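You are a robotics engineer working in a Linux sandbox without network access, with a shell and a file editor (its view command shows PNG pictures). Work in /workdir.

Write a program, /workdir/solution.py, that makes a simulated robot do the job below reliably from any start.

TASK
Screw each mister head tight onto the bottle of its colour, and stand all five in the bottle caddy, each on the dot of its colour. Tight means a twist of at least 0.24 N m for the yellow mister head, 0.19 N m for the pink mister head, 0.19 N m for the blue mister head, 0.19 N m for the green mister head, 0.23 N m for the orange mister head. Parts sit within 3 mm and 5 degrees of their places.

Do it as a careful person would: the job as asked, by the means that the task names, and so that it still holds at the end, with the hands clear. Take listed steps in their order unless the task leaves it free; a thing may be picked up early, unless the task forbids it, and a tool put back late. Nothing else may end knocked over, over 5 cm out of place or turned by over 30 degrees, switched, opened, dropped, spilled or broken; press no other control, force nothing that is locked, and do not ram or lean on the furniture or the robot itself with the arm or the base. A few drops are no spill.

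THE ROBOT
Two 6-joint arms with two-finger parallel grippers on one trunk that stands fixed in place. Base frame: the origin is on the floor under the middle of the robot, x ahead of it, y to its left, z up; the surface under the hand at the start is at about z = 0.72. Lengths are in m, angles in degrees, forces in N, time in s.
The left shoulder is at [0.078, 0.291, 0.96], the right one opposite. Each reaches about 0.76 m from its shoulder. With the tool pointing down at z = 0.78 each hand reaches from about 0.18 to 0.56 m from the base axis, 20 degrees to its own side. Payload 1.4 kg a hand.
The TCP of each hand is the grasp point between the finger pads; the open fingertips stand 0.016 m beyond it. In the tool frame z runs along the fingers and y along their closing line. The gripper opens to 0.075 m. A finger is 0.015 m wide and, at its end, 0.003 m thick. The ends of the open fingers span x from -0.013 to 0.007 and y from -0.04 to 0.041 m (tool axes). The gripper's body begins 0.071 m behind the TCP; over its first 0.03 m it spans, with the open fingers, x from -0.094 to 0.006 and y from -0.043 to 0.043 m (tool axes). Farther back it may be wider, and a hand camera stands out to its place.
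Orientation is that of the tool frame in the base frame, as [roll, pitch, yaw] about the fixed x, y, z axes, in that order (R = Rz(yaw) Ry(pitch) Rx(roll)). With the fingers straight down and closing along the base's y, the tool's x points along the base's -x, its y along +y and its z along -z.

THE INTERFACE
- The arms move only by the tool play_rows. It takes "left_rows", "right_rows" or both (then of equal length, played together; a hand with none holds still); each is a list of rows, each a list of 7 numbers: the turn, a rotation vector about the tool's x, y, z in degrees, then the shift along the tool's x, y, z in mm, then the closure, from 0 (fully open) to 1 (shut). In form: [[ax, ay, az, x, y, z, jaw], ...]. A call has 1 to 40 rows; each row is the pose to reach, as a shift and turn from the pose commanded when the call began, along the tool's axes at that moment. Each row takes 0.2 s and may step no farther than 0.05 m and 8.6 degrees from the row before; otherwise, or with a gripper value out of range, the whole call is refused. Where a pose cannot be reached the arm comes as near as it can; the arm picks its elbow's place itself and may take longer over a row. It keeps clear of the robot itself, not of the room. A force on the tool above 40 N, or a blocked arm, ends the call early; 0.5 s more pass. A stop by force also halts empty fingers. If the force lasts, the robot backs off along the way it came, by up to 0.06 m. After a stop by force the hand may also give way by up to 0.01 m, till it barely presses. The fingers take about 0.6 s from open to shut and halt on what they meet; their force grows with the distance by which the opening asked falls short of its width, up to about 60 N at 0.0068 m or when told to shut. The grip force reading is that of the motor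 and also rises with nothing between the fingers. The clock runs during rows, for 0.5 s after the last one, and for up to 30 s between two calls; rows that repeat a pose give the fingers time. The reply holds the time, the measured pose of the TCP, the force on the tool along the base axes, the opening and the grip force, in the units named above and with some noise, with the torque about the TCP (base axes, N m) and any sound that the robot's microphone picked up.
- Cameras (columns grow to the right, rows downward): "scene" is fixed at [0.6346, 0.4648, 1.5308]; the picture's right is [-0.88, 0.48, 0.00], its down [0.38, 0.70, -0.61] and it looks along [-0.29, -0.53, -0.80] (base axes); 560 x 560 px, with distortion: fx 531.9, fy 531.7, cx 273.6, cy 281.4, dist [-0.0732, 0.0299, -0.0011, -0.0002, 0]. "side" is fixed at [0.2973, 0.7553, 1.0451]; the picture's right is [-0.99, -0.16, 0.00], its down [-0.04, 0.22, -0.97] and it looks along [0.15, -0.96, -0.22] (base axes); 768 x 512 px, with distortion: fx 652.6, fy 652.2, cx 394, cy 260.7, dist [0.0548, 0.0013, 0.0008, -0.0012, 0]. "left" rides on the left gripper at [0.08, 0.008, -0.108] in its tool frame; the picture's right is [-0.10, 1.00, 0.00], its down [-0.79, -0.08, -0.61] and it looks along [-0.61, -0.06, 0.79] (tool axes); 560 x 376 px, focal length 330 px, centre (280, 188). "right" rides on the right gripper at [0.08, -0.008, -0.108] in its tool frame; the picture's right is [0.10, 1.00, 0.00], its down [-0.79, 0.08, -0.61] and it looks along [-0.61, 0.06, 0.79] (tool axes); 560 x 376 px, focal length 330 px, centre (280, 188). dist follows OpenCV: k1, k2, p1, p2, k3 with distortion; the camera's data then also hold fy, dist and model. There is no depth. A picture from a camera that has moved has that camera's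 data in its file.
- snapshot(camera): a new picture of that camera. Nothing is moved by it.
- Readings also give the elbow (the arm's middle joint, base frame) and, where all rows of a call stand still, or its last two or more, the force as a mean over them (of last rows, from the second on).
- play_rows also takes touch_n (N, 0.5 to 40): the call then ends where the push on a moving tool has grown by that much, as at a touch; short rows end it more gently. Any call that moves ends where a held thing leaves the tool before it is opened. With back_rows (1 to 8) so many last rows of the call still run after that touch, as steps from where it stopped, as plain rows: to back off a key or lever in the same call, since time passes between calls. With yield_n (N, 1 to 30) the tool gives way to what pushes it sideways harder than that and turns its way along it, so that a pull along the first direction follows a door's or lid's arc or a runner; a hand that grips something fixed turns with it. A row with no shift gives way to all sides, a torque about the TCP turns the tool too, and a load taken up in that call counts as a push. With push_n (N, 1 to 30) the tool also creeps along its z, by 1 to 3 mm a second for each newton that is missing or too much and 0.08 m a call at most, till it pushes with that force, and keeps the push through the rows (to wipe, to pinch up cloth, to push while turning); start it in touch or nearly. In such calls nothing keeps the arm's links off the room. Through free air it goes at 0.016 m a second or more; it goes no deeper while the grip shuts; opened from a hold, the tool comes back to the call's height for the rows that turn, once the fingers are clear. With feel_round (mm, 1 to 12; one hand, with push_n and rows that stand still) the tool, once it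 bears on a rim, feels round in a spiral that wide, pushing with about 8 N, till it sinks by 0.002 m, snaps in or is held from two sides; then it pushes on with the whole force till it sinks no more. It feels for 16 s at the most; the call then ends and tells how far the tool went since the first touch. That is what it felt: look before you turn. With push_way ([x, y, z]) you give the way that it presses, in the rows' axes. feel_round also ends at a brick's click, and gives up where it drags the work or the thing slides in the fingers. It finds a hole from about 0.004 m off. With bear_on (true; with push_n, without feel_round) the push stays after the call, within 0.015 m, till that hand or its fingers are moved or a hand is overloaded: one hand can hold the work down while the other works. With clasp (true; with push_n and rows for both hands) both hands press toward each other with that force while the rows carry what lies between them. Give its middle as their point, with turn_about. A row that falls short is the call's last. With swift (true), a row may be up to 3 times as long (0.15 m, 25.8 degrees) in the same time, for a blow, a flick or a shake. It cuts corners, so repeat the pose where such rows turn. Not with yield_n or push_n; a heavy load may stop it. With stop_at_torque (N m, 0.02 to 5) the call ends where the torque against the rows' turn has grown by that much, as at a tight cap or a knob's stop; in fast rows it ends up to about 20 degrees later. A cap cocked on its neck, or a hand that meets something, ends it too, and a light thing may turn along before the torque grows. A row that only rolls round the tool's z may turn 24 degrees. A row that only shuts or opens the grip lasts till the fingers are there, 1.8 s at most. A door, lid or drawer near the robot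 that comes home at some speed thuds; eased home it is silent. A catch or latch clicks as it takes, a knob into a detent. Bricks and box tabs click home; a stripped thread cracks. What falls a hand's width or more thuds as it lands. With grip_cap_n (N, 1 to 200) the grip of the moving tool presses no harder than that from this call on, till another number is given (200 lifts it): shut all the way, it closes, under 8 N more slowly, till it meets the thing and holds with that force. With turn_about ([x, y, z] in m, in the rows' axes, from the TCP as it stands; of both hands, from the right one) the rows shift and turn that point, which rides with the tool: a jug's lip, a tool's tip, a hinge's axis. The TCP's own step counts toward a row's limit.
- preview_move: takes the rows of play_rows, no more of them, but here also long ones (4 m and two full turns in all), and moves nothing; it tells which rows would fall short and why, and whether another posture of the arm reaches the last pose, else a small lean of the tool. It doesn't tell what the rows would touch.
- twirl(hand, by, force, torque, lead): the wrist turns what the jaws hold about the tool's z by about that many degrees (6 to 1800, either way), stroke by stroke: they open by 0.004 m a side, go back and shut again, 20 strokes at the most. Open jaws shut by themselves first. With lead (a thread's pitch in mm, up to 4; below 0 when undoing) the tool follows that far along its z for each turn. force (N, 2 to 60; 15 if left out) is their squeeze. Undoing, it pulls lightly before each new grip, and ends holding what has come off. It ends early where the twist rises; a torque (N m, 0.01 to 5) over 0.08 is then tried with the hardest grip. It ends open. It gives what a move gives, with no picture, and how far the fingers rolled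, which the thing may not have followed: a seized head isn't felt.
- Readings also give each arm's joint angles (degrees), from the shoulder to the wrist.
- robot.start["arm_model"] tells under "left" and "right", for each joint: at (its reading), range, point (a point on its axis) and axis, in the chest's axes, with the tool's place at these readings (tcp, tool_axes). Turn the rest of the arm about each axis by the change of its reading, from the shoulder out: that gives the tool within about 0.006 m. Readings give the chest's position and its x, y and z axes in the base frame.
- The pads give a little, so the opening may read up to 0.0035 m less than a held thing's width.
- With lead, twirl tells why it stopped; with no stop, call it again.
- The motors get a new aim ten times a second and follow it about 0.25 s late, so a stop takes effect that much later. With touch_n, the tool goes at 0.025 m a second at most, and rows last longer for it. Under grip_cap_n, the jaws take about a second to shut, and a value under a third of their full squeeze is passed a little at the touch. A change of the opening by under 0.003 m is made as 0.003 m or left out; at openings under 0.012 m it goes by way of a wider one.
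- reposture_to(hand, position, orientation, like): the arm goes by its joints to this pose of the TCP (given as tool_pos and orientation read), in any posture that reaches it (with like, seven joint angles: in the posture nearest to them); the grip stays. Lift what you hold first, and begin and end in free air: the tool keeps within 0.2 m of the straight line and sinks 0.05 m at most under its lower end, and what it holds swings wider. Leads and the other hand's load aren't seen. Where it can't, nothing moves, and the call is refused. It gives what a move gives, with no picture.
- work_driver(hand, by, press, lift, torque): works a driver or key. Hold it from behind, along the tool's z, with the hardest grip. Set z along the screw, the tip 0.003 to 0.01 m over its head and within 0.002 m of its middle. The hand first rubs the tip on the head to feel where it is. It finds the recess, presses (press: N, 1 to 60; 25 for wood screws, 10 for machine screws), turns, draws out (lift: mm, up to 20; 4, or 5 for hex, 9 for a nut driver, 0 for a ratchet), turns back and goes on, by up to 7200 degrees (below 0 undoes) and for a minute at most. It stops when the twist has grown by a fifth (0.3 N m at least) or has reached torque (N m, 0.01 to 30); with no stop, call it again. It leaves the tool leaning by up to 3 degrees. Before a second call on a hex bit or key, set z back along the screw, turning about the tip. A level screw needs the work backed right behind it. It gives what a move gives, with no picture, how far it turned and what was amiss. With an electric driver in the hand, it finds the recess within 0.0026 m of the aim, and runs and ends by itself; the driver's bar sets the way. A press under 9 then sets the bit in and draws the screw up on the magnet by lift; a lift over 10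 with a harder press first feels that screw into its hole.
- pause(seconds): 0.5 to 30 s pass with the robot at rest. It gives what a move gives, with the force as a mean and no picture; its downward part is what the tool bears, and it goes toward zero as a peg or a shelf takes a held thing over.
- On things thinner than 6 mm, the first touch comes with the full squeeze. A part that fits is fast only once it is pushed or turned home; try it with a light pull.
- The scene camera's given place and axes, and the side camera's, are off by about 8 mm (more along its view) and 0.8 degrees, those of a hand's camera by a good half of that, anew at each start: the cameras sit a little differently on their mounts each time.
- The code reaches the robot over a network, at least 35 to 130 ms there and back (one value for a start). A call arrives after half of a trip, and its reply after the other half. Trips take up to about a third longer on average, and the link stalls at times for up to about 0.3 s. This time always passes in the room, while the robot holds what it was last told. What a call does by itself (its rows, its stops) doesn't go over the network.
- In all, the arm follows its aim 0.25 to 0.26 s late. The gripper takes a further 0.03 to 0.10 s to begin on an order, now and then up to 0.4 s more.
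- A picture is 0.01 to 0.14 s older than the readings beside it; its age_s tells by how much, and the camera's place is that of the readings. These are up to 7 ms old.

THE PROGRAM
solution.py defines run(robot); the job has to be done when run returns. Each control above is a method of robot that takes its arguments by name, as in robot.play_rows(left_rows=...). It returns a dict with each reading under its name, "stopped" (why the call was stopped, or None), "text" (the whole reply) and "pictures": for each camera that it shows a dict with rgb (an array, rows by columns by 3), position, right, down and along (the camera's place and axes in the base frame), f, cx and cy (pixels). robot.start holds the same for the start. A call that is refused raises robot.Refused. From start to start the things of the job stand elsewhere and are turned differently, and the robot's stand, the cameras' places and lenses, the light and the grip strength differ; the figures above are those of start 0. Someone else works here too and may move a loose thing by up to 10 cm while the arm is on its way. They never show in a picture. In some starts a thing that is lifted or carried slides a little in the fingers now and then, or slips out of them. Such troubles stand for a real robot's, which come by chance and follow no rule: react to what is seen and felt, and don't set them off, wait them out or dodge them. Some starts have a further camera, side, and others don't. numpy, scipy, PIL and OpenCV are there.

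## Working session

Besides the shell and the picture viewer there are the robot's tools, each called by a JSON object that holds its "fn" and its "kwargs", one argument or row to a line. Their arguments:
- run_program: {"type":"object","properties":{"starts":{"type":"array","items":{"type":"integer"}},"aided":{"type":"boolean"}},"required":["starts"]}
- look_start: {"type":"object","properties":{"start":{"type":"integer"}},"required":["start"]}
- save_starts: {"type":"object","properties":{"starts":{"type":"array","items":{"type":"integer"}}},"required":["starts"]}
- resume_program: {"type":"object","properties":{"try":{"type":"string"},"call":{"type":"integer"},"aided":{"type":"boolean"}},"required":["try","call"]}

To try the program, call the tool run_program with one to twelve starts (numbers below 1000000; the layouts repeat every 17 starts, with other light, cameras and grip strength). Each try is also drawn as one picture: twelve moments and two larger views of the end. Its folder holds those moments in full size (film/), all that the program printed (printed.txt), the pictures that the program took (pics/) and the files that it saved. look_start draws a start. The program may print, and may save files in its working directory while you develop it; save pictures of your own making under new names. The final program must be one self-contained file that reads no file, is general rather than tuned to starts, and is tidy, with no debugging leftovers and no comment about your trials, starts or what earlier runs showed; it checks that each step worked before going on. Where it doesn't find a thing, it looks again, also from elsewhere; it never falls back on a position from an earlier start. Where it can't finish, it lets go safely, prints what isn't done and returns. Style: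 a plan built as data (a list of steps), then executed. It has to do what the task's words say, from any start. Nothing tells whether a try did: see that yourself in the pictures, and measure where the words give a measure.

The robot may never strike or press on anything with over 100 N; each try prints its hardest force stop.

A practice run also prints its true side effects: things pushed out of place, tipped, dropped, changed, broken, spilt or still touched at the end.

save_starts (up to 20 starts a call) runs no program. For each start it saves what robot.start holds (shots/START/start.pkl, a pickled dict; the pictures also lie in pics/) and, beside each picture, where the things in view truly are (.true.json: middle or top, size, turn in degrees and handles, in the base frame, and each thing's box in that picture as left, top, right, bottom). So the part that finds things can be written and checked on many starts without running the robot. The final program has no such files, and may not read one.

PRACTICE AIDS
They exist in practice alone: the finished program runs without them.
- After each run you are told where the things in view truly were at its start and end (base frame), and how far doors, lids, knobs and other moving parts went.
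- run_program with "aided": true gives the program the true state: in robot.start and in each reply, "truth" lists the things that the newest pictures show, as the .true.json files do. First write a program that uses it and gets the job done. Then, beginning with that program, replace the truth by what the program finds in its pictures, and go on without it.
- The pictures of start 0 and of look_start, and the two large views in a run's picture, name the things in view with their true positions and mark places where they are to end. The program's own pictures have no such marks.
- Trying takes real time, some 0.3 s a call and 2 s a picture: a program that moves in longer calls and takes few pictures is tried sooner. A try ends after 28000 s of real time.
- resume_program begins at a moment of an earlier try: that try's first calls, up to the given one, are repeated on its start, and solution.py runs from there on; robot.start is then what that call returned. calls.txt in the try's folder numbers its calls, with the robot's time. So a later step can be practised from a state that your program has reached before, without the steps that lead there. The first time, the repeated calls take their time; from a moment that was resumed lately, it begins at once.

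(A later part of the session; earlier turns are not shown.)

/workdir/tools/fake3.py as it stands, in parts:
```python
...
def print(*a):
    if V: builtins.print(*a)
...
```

View /workdir/runs/032_start1018/film.png

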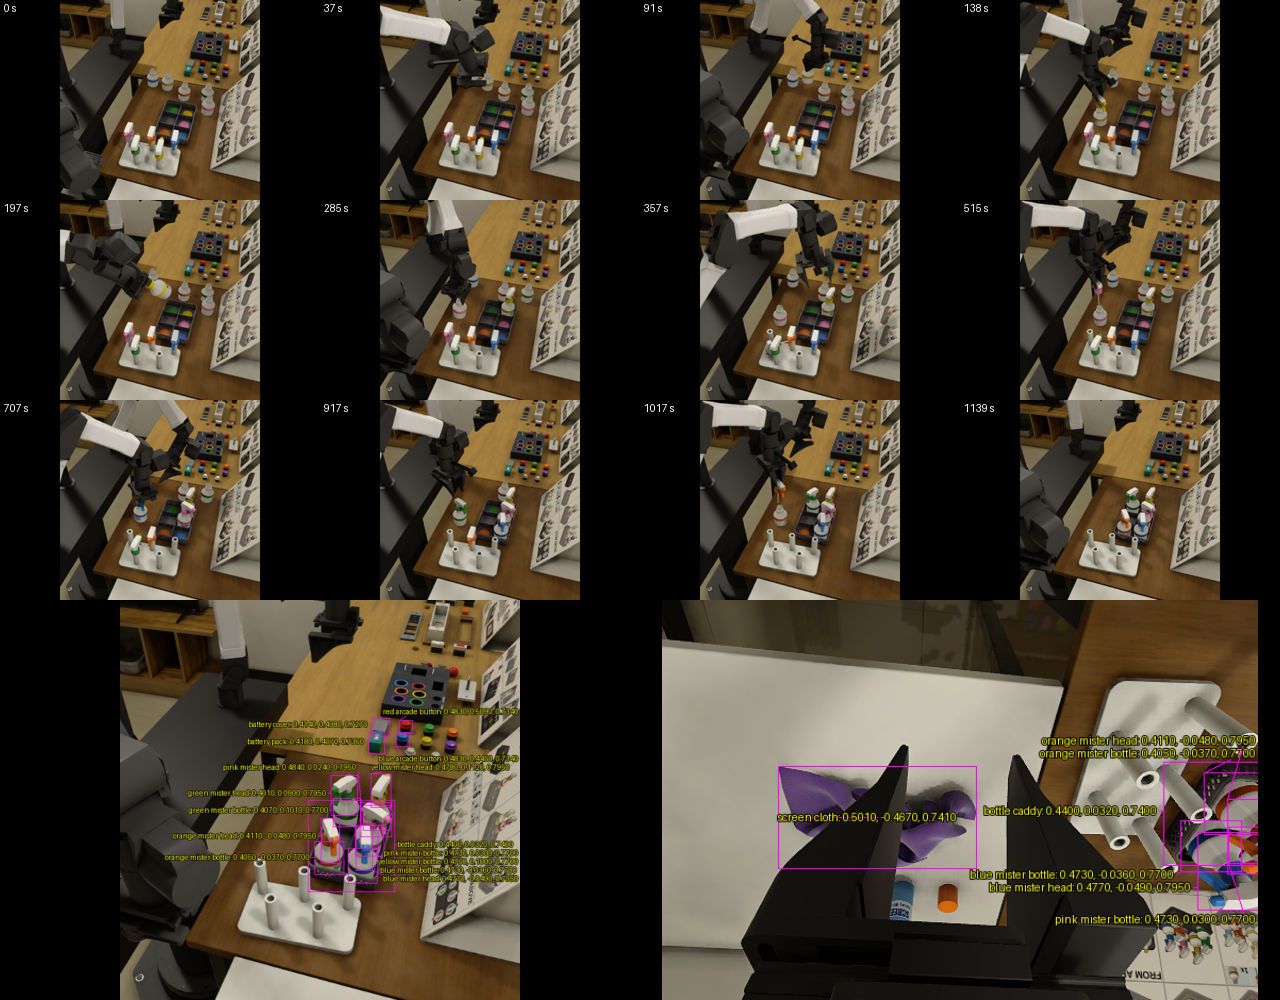

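{"fn": "run_program", "kwargs": {
  "starts": [1021,1022,1023,1024,1025,1026,1027]
}}

```text
start 1021: the program ran to its end; ended at 961 s after 547 calls; force stops 0; side effects: none; picture: runs/033_start1021/film.png
truly, at the start (base frame, m): bottle caddy middle [0.438, 0.045, 0.74], turned -89.0 degrees; yellow mister bottle middle [0.342, 0.258, 0.766], turned -99.0 degrees; pink mister bottle middle [0.57, 0.211, 0.766], turned -99.0 degrees; blue mister bottle middle [0.263, 0.213, 0.766], turned -67.0 degrees; green mister bottle middle [0.487, 0.258, 0.766], turned -99.0 degrees; orange mister bottle middle [0.414, 0.208, 0.766], turned -81.0 degrees; yellow mister head middle [0.487, -0.189, 0.794], turned -79.0 degrees; pink mister head middle [0.354, -0.168, 0.794], turned 101.0 degrees; blue mister head middle [0.519, -0.135, 0.794], turned 101.0 degrees; green mister head middle [0.404, -0.205, 0.794], turned -79.0 degrees; orange mister head middle [0.437, -0.151, 0.794], turned 101.0 degrees; battery pack middle [0.418, 0.407, 0.736], turned -90.0 degrees; battery cover middle [0.414, 0.498, 0.727], turned -90.0 degrees; blue arcade button middle [0.483, 0.445, 0.734], turned -90.0 degrees; red arcade button middle [0.483, 0.509, 0.734], turned -90.0 degrees; screen cloth middle [0.501, -0.467, 0.741], its own corners [[0.494, -0.351, 0.721], [0.483, -0.453, 0.721], [0.431, -0.604, 0.721], [0.548, -0.413, 0.747]], 26% lying open
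truly, at the end (base frame, m): bottle caddy middle [0.438, 0.045, 0.74], turned -89.0 degrees; yellow mister bottle middle [0.472, 0.114, 0.77], turned -103.0 degrees; pink mister bottle middle [0.473, 0.045, 0.77], turned -155.0 degrees; blue mister bottle middle [0.473, -0.023, 0.77], turned 16.0 degrees; green mister bottle middle [0.404, 0.112, 0.77], turned 124.0 degrees; orange mister bottle middle [0.406, -0.024, 0.77], turned 110.0 degrees; yellow mister head middle [0.475, 0.126, 0.795], turned -105.0 degrees; pink mister head middle [0.484, 0.039, 0.795], turned 150.0 degrees; blue mister head middle [0.484, -0.029, 0.795], turned 150.0 degrees; green mister head middle [0.397, 0.101, 0.795], turned 60.0 degrees; orange mister head middle [0.397, -0.015, 0.795], turned -45.0 degrees; battery pack middle [0.418, 0.407, 0.736], turned -90.0 degrees; battery cover middle [0.414, 0.498, 0.727], turned -90.0 degrees; blue arcade button middle [0.483, 0.445, 0.734], turned -90.0 degrees; screen cloth middle [0.501, -0.467, 0.741], its own corners [[0.494, -0.351, 0.721], [0.483, -0.453, 0.721], [0.431, -0.604, 0.721], [0.548, -0.413, 0.747]], 26% lying open; red arcade button middle [0.483, 0.509, 0.734], turned -90.0 degrees

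start 1022: the program ran to its end; ended at 966 s after 556 calls; force stops 0; side effects: none; picture: runs/033_start1022/film.png
truly, at the start (base frame, m): bottle caddy middle [0.381, 0.044, 0.74], turned -99.0 degrees; yellow mister bottle middle [0.342, 0.258, 0.766], turned -99.0 degrees; pink mister bottle middle [0.574, 0.098, 0.766], turned -96.0 degrees; blue mister bottle middle [0.257, 0.232, 0.766], turned -72.0 degrees; green mister bottle middle [0.548, 0.183, 0.766], turned -69.0 degrees; orange mister bottle middle [0.413, 0.207, 0.766], turned -90.0 degrees; yellow mister head middle [0.495, -0.178, 0.794], turned -80.0 degrees; pink mister head middle [0.363, -0.153, 0.794], turned 100.0 degrees; blue mister head middle [0.528, -0.125, 0.794], turned 100.0 degrees; green mister head middle [0.412, -0.192, 0.794], turned -80.0 degrees; orange mister head middle [0.446, -0.139, 0.794], turned 100.0 degrees; drip stand middle [0.449, -0.162, 0.768], turned -80.0 degrees; battery pack middle [0.418, 0.407, 0.736], turned -90.0 degrees; white arcade button middle [0.513, 0.385, 0.734], turned -90.0 degrees; blue arcade button middle [0.483, 0.445, 0.734], turned -90.0 degrees; white arcade button middle [0.578, 0.385, 0.734], turned -90.0 degrees
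truly, at the end (base frame, m): bottle caddy middle [0.381, 0.044, 0.74], turned -99.0 degrees; yellow mister bottle middle [0.424, 0.106, 0.77], turned -47.0 degrees; pink mister bottle middle [0.414, 0.04, 0.77], turned -109.0 degrees; blue mister bottle middle [0.405, -0.029, 0.77], turned -78.0 degrees; green mister bottle middle [0.358, 0.118, 0.77], turned 104.0 degrees; orange mister bottle middle [0.337, -0.018, 0.77], turned -123.0 degrees; yellow mister head middle [0.43, 0.117, 0.795], turned -120.0 degrees; pink mister head middle [0.425, 0.033, 0.795], turned 150.0 degrees; blue mister head middle [0.414, -0.038, 0.795], turned 135.0 degrees; green mister head middle [0.346, 0.121, 0.795], turned -15.0 degrees; orange mister head middle [0.329, -0.009, 0.795], turned -45.0 degrees; battery pack middle [0.418, 0.407, 0.736], turned -90.0 degrees; battery cover middle [0.414, 0.498, 0.727], turned -90.0 degrees; blue arcade button middle [0.483, 0.445, 0.734], turned -90.0 degrees; screen cloth middle [0.501, -0.467, 0.741], its own corners [[0.494, -0.351, 0.721], [0.483, -0.453, 0.721], [0.431, -0.604, 0.721], [0.548, -0.413, 0.747]], 26% lying open; red arcade button middle [0.483, 0.509, 0.734], turned -90.0 degrees

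start 1023: the program ran to its end; ended at 1287 s after 705 calls; force stops 0; side effects: none; picture: runs/033_start1023/film.png
truly, at the start (base frame, m): bottle caddy middle [0.39, 0.032, 0.74], turned -68.0 degrees; yellow mister bottle middle [0.342, 0.258, 0.766], turned -99.0 degrees; pink mister bottle middle [0.574, 0.24, 0.766], turned -67.0 degrees; blue mister bottle middle [0.258, 0.233, 0.766], turned -89.0 degrees; green mister bottle middle [0.487, 0.258, 0.766], turned -99.0 degrees; orange mister bottle middle [0.414, 0.208, 0.766], turned -81.0 degrees; yellow mister head middle [0.521, -0.203, 0.794], turned -94.0 degrees; pink mister head middle [0.398, -0.148, 0.794], turned 86.0 degrees; blue mister head middle [0.566, -0.159, 0.794], turned 86.0 degrees; green mister head middle [0.437, -0.197, 0.794], turned -94.0 degrees; orange mister head middle [0.482, -0.153, 0.794], turned 86.0 degrees; screen cloth middle [0.501, -0.467, 0.741], its own corners [[0.494, -0.351, 0.721], [0.483, -0.453, 0.721], [0.431, -0.604, 0.721], [0.548, -0.413, 0.747]], 26% lying open; battery pack middle [0.418, 0.407, 0.736], turned -90.0 degrees; drip stand middle [0.481, -0.177, 0.768], turned -94.0 degrees; white arcade button middle [0.513, 0.385, 0.734], turned -90.0 degrees; screen spray middle [0.653, -0.45, 0.771], turned -90.0 degrees
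truly, at the end (base frame, m): bottle caddy middle [0.39, 0.032, 0.74], turned -68.0 degrees; yellow mister bottle middle [0.398, 0.109, 0.77], turned 178.0 degrees; pink mister bottle middle [0.422, 0.045, 0.77], turned -66.0 degrees; blue mister bottle middle [0.447, -0.018, 0.77], turned -94.0 degrees; green mister bottle middle [0.334, 0.083, 0.77], turned -162.0 degrees; orange mister bottle middle [0.384, -0.043, 0.77], turned 138.0 degrees; yellow mister head middle [0.404, 0.12, 0.795], turned -120.0 degrees; pink mister head middle [0.431, 0.054, 0.795], turned -135.0 degrees; blue mister head middle [0.456, -0.026, 0.795], turned 135.0 degrees; green mister head middle [0.345, 0.077, 0.795], turned 151.0 degrees; orange mister head middle [0.393, -0.052, 0.795], turned 135.0 degrees; battery pack middle [0.418, 0.407, 0.736], turned -90.0 degrees; battery cover middle [0.414, 0.498, 0.727], turned -90.0 degrees; blue arcade button middle [0.483, 0.445, 0.734], turned -90.0 degrees; screen cloth middle [0.501, -0.467, 0.741], its own corners [[0.494, -0.351, 0.721], [0.483, -0.453, 0.721], [0.431, -0.604, 0.721], [0.548, -0.413, 0.747]], 26% lying open; red arcade button middle [0.483, 0.509, 0.734], turned -90.0 degrees
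bring bottle: the left arm was stopped: stopped in row 8 (left hand): the held thing left the tool; the commanded pose is now the measured one
bring bottle: the yellow bottle slipped out of the left hand
bring bottle: the left arm was stopped: stopped in row 5 (left hand): the held thing left the tool; the commanded pose is now the measured one
bring bottle: the blue bottle slipped out of the left hand

start 1024: the program ran to its end; ended at 938 s after 514 calls; force stops 0; side effects: none; picture: runs/033_start1024/film.png
truly, at the start (base frame, m): bottle caddy middle [0.395, 0.04, 0.74], turned -98.0 degrees; yellow mister bottle middle [0.342, 0.258, 0.766], turned -99.0 degrees; pink mister bottle middle [0.561, 0.144, 0.766], turned -100.0 degrees; blue mister bottle middle [0.263, 0.247, 0.766], turned -75.0 degrees; green mister bottle middle [0.494, 0.237, 0.766], turned -117.0 degrees; orange mister bottle middle [0.414, 0.208, 0.766], turned -81.0 degrees; yellow mister head middle [0.407, -0.195, 0.794], turned -97.0 degrees; pink mister head middle [0.288, -0.133, 0.794], turned 83.0 degrees; blue mister head middle [0.455, -0.154, 0.794], turned 83.0 degrees; green mister head middle [0.324, -0.184, 0.794], turned -97.0 degrees; orange mister head middle [0.371, -0.143, 0.794], turned 83.0 degrees; screen cloth middle [0.501, -0.467, 0.741], its own corners [[0.494, -0.351, 0.721], [0.483, -0.453, 0.721], [0.431, -0.604, 0.721], [0.548, -0.413, 0.747]], 26% lying open; battery pack middle [0.418, 0.407, 0.736], turned -90.0 degrees; drip stand middle [0.368, -0.167, 0.768], turned -97.0 degrees; white arcade button middle [0.513, 0.385, 0.734], turned -90.0 degrees; blue arcade button middle [0.483, 0.445, 0.734], turned -90.0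 degrees
truly, at the end (base frame, m): bottle caddy middle [0.395, 0.04, 0.74], turned -98.0 degrees; yellow mister bottle middle [0.438, 0.101, 0.77], turned 89.0 degrees; pink mister bottle middle [0.429, 0.036, 0.77], turned 180.0 degrees; blue mister bottle middle [0.419, -0.032, 0.77], turned -54.0 degrees; green mister bottle middle [0.372, 0.112, 0.77], turned -48.0 degrees; orange mister bottle middle [0.352, -0.022, 0.77], turned -58.0 degrees; yellow mister head middle [0.441, 0.113, 0.795], turned -105.0 degrees; pink mister head middle [0.44, 0.029, 0.795], turned 150.0 degrees; blue mister head middle [0.428, -0.041, 0.795], turned 135.0 degrees; green mister head middle [0.365, 0.101, 0.795], turned 60.0 degrees; orange mister head middle [0.339, -0.018, 0.795], turned -15.0 degrees; battery pack middle [0.418, 0.407, 0.736], turned -90.0 degrees; battery cover middle [0.414, 0.498, 0.727], turned -90.0 degrees; blue arcade button middle [0.483, 0.445, 0.734], turned -90.0 degrees; red arcade button middle [0.483, 0.509, 0.734], turned -90.0 degrees; screen cloth middle [0.501, -0.467, 0.741], its own corners [[0.494, -0.351, 0.721], [0.483, -0.453, 0.721], [0.431, -0.604, 0.721], [0.548, -0.413, 0.747]], 26% lying open

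start 1025: the program ran to its end; ended at 1001 s after 595 calls; force stops 0; side effects: none; picture: runs/033_start1025/film.png
truly, at the start (base frame, m): bottle caddy middle [0.375, 0.046, 0.74], turned -92.0 degrees; yellow mister bottle middle [0.34, 0.253, 0.766], turned -94.0 degrees; pink mister bottle middle [0.525, 0.153, 0.766], turned -87.0 degrees; blue mister bottle middle [0.26, 0.233, 0.766], turned -71.0 degrees; green mister bottle middle [0.508, 0.259, 0.766], turned -113.0 degrees; orange mister bottle middle [0.413, 0.235, 0.766], turned -86.0 degrees; yellow mister head middle [0.529, -0.17, 0.794], turned -87.0 degrees; pink mister head middle [0.4, -0.13, 0.794], turned 93.0 degrees; blue mister head middle [0.568, -0.121, 0.794], turned 93.0 degrees; green mister head middle [0.445, -0.175, 0.794], turned -87.0 degrees; orange mister head middle [0.484, -0.126, 0.794], turned 93.0 degrees; screen cloth middle [0.501, -0.467, 0.741], its own corners [[0.494, -0.351, 0.721], [0.483, -0.453, 0.721], [0.431, -0.604, 0.721], [0.548, -0.413, 0.747]], 26% lying open; drip stand middle [0.485, -0.149, 0.768], turned -87.0 degrees; battery pack middle [0.418, 0.407, 0.736], turned -90.0 degrees; white arcade button middle [0.513, 0.385, 0.734], turned -90.0 degrees; screen spray middle [0.653, -0.45, 0.771], turned -90.0 degrees
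truly, at the end (base frame, m): bottle caddy middle [0.375, 0.046, 0.74], turned -92.0 degrees; yellow mister bottle middle [0.412, 0.112, 0.77], turned -108.0 degrees; pink mister bottle middle [0.408, 0.044, 0.77], turned -109.0 degrees; blue mister bottle middle [0.406, -0.024, 0.77], turned 14.0 degrees; green mister bottle middle [0.342, 0.115, 0.77], turned -60.0 degrees; orange mister bottle middle [0.338, -0.02, 0.77], turned -135.0 degrees; yellow mister head middle [0.418, 0.123, 0.795], turned -120.0 degrees; pink mister head middle [0.419, 0.038, 0.795], turned 151.0 degrees; blue mister head middle [0.415, -0.033, 0.795], turned 135.0 degrees; green mister head middle [0.336, 0.104, 0.795], turned 61.0 degrees; orange mister head middle [0.345, -0.031, 0.795], turned 120.0 degrees; battery pack middle [0.418, 0.407, 0.736], turned -90.0 degrees; battery cover middle [0.414, 0.498, 0.727], turned -90.0 degrees; blue arcade button middle [0.483, 0.445, 0.734], turned -90.0 degrees; screen cloth middle [0.501, -0.467, 0.741], its own corners [[0.494, -0.351, 0.721], [0.483, -0.453, 0.721], [0.431, -0.604, 0.721], [0.548, -0.413, 0.747]], 26% lying open; red arcade button middle [0.483, 0.509, 0.734], turned -90.0 degrees

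start 1026: the program ran to its end; ended at 991 s after 581 calls; force stops 0; side effects: none; picture: runs/033_start1026/film.png
truly, at the start (base frame, m): bottle caddy middle [0.479, 0.045, 0.74], turned -94.0 degrees; yellow mister bottle middle [0.442, 0.233, 0.766], turned -87.0 degrees; pink mister bottle middle [0.657, 0.097, 0.766], turned -101.0 degrees; blue mister bottle middle [0.354, 0.24, 0.766], turned -89.0 degrees; green mister bottle middle [0.591, 0.269, 0.766], turned -92.0 degrees; orange mister bottle middle [0.515, 0.204, 0.766], turned -91.0 degrees; yellow mister head middle [0.484, -0.168, 0.794], turned -86.0 degrees; pink mister head middle [0.355, -0.13, 0.794], turned 94.0 degrees; blue mister head middle [0.523, -0.119, 0.794], turned 94.0 degrees; green mister head middle [0.4, -0.174, 0.794], turned -86.0 degrees; orange mister head middle [0.439, -0.124, 0.794], turned 94.0 degrees; battery pack middle [0.518, 0.407, 0.736], turned -90.0 degrees; white arcade button middle [0.613, 0.385, 0.734], turned -90.0 degrees; drip stand middle [0.44, -0.148, 0.768], turned -86.0 degrees; blue arcade button middle [0.583, 0.445, 0.734], turned -90.0 degrees; screen cloth middle [0.601, -0.467, 0.741], its own corners [[0.594, -0.351, 0.721], [0.583, -0.453, 0.721], [0.531, -0.604, 0.721], [0.648, -0.413, 0.747]], 26% lying open
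truly, at the end (base frame, m): bottle caddy middle [0.479, 0.045, 0.74], turned -94.0 degrees; yellow mister bottle middle [0.517, 0.111, 0.77], turned 27.0 degrees; pink mister bottle middle [0.513, 0.042, 0.77], turned -114.0 degrees; blue mister bottle middle [0.508, -0.026, 0.77], turned 11.0 degrees; green mister bottle middle [0.45, 0.116, 0.77], turned 113.0 degrees; orange mister bottle middle [0.44, -0.021, 0.77], turned -124.0 degrees; yellow mister head middle [0.529, 0.107, 0.795], turned 165.0 degrees; pink mister head middle [0.523, 0.035, 0.795], turned 150.0 degrees; blue mister head middle [0.501, -0.037, 0.795], turned 60.0 degrees; green mister head middle [0.437, 0.116, 0.795], turned 0.0 degrees; orange mister head middle [0.433, -0.01, 0.795], turned -60.0 degrees; battery pack middle [0.518, 0.407, 0.736], turned -90.0 degrees; battery cover middle [0.514, 0.498, 0.727], turned -90.0 degrees; drip stand middle [0.44, -0.148, 0.768], turned -86.0 degrees; blue arcade button middle [0.583, 0.445, 0.734], turned -90.0 degrees; red arcade button middle [0.583, 0.509, 0.734], turned -90.0 degrees

start 1027: the program ran to its end; ended at 906 s after 521 calls; force stops 0; side effects: none; picture: runs/033_start1027/film.png
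truly, at the start (base frame, m): bottle caddy middle [0.403, 0.051, 0.74], turned -88.0 degrees; yellow mister bottle middle [0.342, 0.258, 0.766], turned -99.0 degrees; pink mister bottle middle [0.596, 0.111, 0.766], turned -114.0 degrees; blue mister bottle middle [0.264, 0.208, 0.766], turned -104.0 degrees; green mister bottle middle [0.502, 0.209, 0.766], turned -78.0 degrees; orange mister bottle middle [0.414, 0.208, 0.766], turned -81.0 degrees; yellow mister head middle [0.455, -0.181, 0.794], turned -81.0 degrees; pink mister head middle [0.323, -0.154, 0.794], turned 99.0 degrees; blue mister head middle [0.489, -0.129, 0.794], turned 99.0 degrees; green mister head middle [0.372, -0.194, 0.794], turned -81.0 degrees; orange mister head middle [0.406, -0.141, 0.794], turned 99.0 degrees; drip stand middle [0.41, -0.164, 0.768], turned -81.0 degrees; battery pack middle [0.418, 0.407, 0.736], turned -90.0 degrees; white arcade button middle [0.513, 0.385, 0.734], turned -90.0 degrees; blue arcade button middle [0.483, 0.445, 0.734], turned -90.0 degrees
truly, at the end (base frame, m): bottle caddy middle [0.403, 0.051, 0.74], turned -88.0 degrees; yellow mister bottle middle [0.434, 0.121, 0.77], turned 45.0 degrees; pink mister bottle middle [0.436, 0.052, 0.77], turned 177.0 degrees; blue mister bottle middle [0.44, -0.015, 0.77], turned -50.0 degrees; green mister bottle middle [0.366, 0.118, 0.77], turned 65.0 degrees; orange mister bottle middle [0.372, -0.019, 0.77], turned 180.0 degrees; yellow mister head middle [0.44, 0.132, 0.795], turned -120.0 degrees; pink mister head middle [0.447, 0.046, 0.795], turned 151.0 degrees; blue mister head middle [0.451, -0.021, 0.795], turned 151.0 degrees; green mister head middle [0.354, 0.121, 0.795], turned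 -15.0 degrees; orange mister head middle [0.379, -0.029, 0.795], turned 121.0 degrees; battery pack middle [0.418, 0.407, 0.736], turned -90.0 degrees; battery cover middle [0.414, 0.498, 0.727], turned -90.0 degrees; blue arcade button middle [0.483, 0.445, 0.734], turned -90.0 degrees; screen cloth middle [0.501, -0.467, 0.741], its own corners [[0.494, -0.351, 0.721], [0.483, -0.453, 0.721], [0.431, -0.604, 0.721], [0.548, -0.413, 0.747]], 26% lying open; red arcade button middle [0.483, 0.509, 0.734], turned -90.0 degrees
```

```bash
cd /workdir; python - <<'E'
import numpy as np
D={1021:((438,45,-89),[(472,114),(473,45),(473,-23),(404,112),(406,-24)]),
1022:((381,44,-99),[(424,106),(414,40),(405,-29),(358,118),(337,-18)]),
1023:((390,32,-68),[(398,109),(422,45),(447,-18),(334,83),(384,-43)]),
1024:((395,40,-98),[(438,101),(429,36),(419,-32),(372,112),(352,-22)]),
1025:((375,46,-92),[(412,112),(408,44),(406,-24),(342,115),(338,-20)]),
1026:((479,45,-94),[(517,111),(513,42),(508,-26),(450,116),(440,-21)]),
1027:((403,51,-88),[(434,121),(436,52),(440,-15),(366,118),(372,-19)])}
C=np.array([(-68,34),(0,34),(68,34),(-68,-34),(68,-34)])
for s,((x,y,a),P) in D.items():
    c,n=np.cos(np.radians(a)),np.sin(np.radians(a));print(s,np.linalg.norm(C@[[c,n],[-n,c]]+[x,y]-np.array(P),axis=1).round(1))
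E
grep -l "Not done" runs/03[23]_*/printed.txt; cmp solution.py out/final_v26.py && echo same; grep -n "SPARE_TORQUE" solution.py; sed -n 1,14p solution.py
```

```text
1021 [1.3 1.2 0.6 1.2 0.9]
1022 [1.2 1.4 1.2 1.5 0.3]
1023 [2.3 0.5 0.3 1.2 0.8]
1024 [1.6 0.8 0.2 1.2 0.6]
1025 [1.  1.3 1.  1.4 1. ]
1026 [0.9 0.6 0.8 0.8 0.6]
1027 [1.  1.  1.  0.7 1. ]
same
1624:SPARE_TORQUE = 0.25
1797:            mister.tight = twist_felt(world, mister) > TIGHT[colour] + SPARE_TORQUE
"""Screws five mister heads onto their bottles and stands them on their dots in the caddy.

The hand cameras find everything by fitting small 3-D models to their pictures; the first pictures also
calibrate the arms. Each bottle is brought to a free spot that both arms reach and gets its head there.
One hand then holds it while the other turns the head tight, and it is set on its dot by sight.
Lengths are in m (shapes in mm), angles in degrees; a pose is a 4 x 4 matrix in the base frame.
"""
import contextlib
import functools
import itertools
import math
from collections import Counter, namedtuple

import cv2
```

View /workdir/runs/033_start1023/film.png

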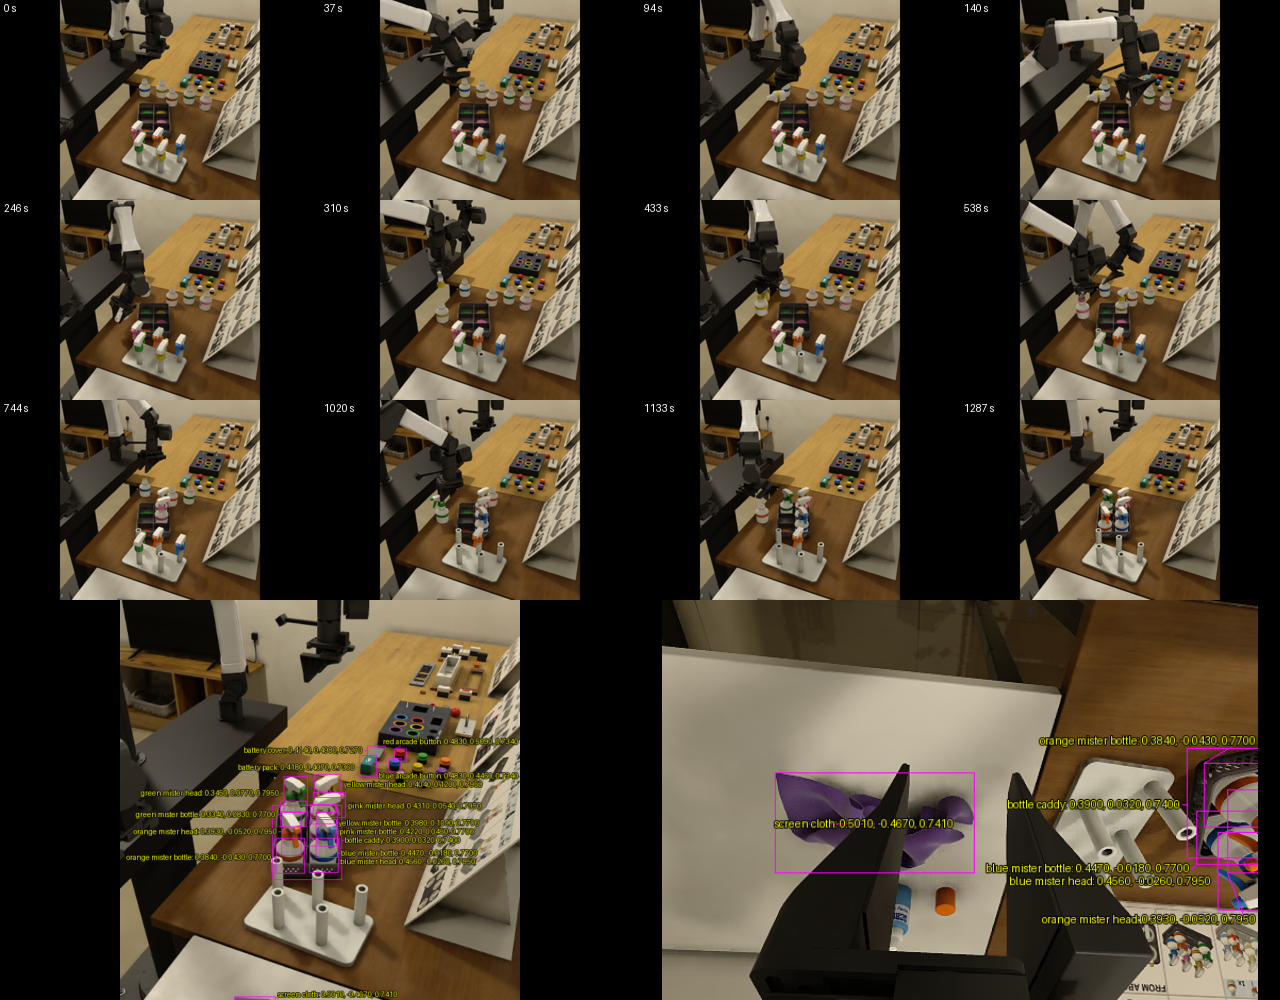

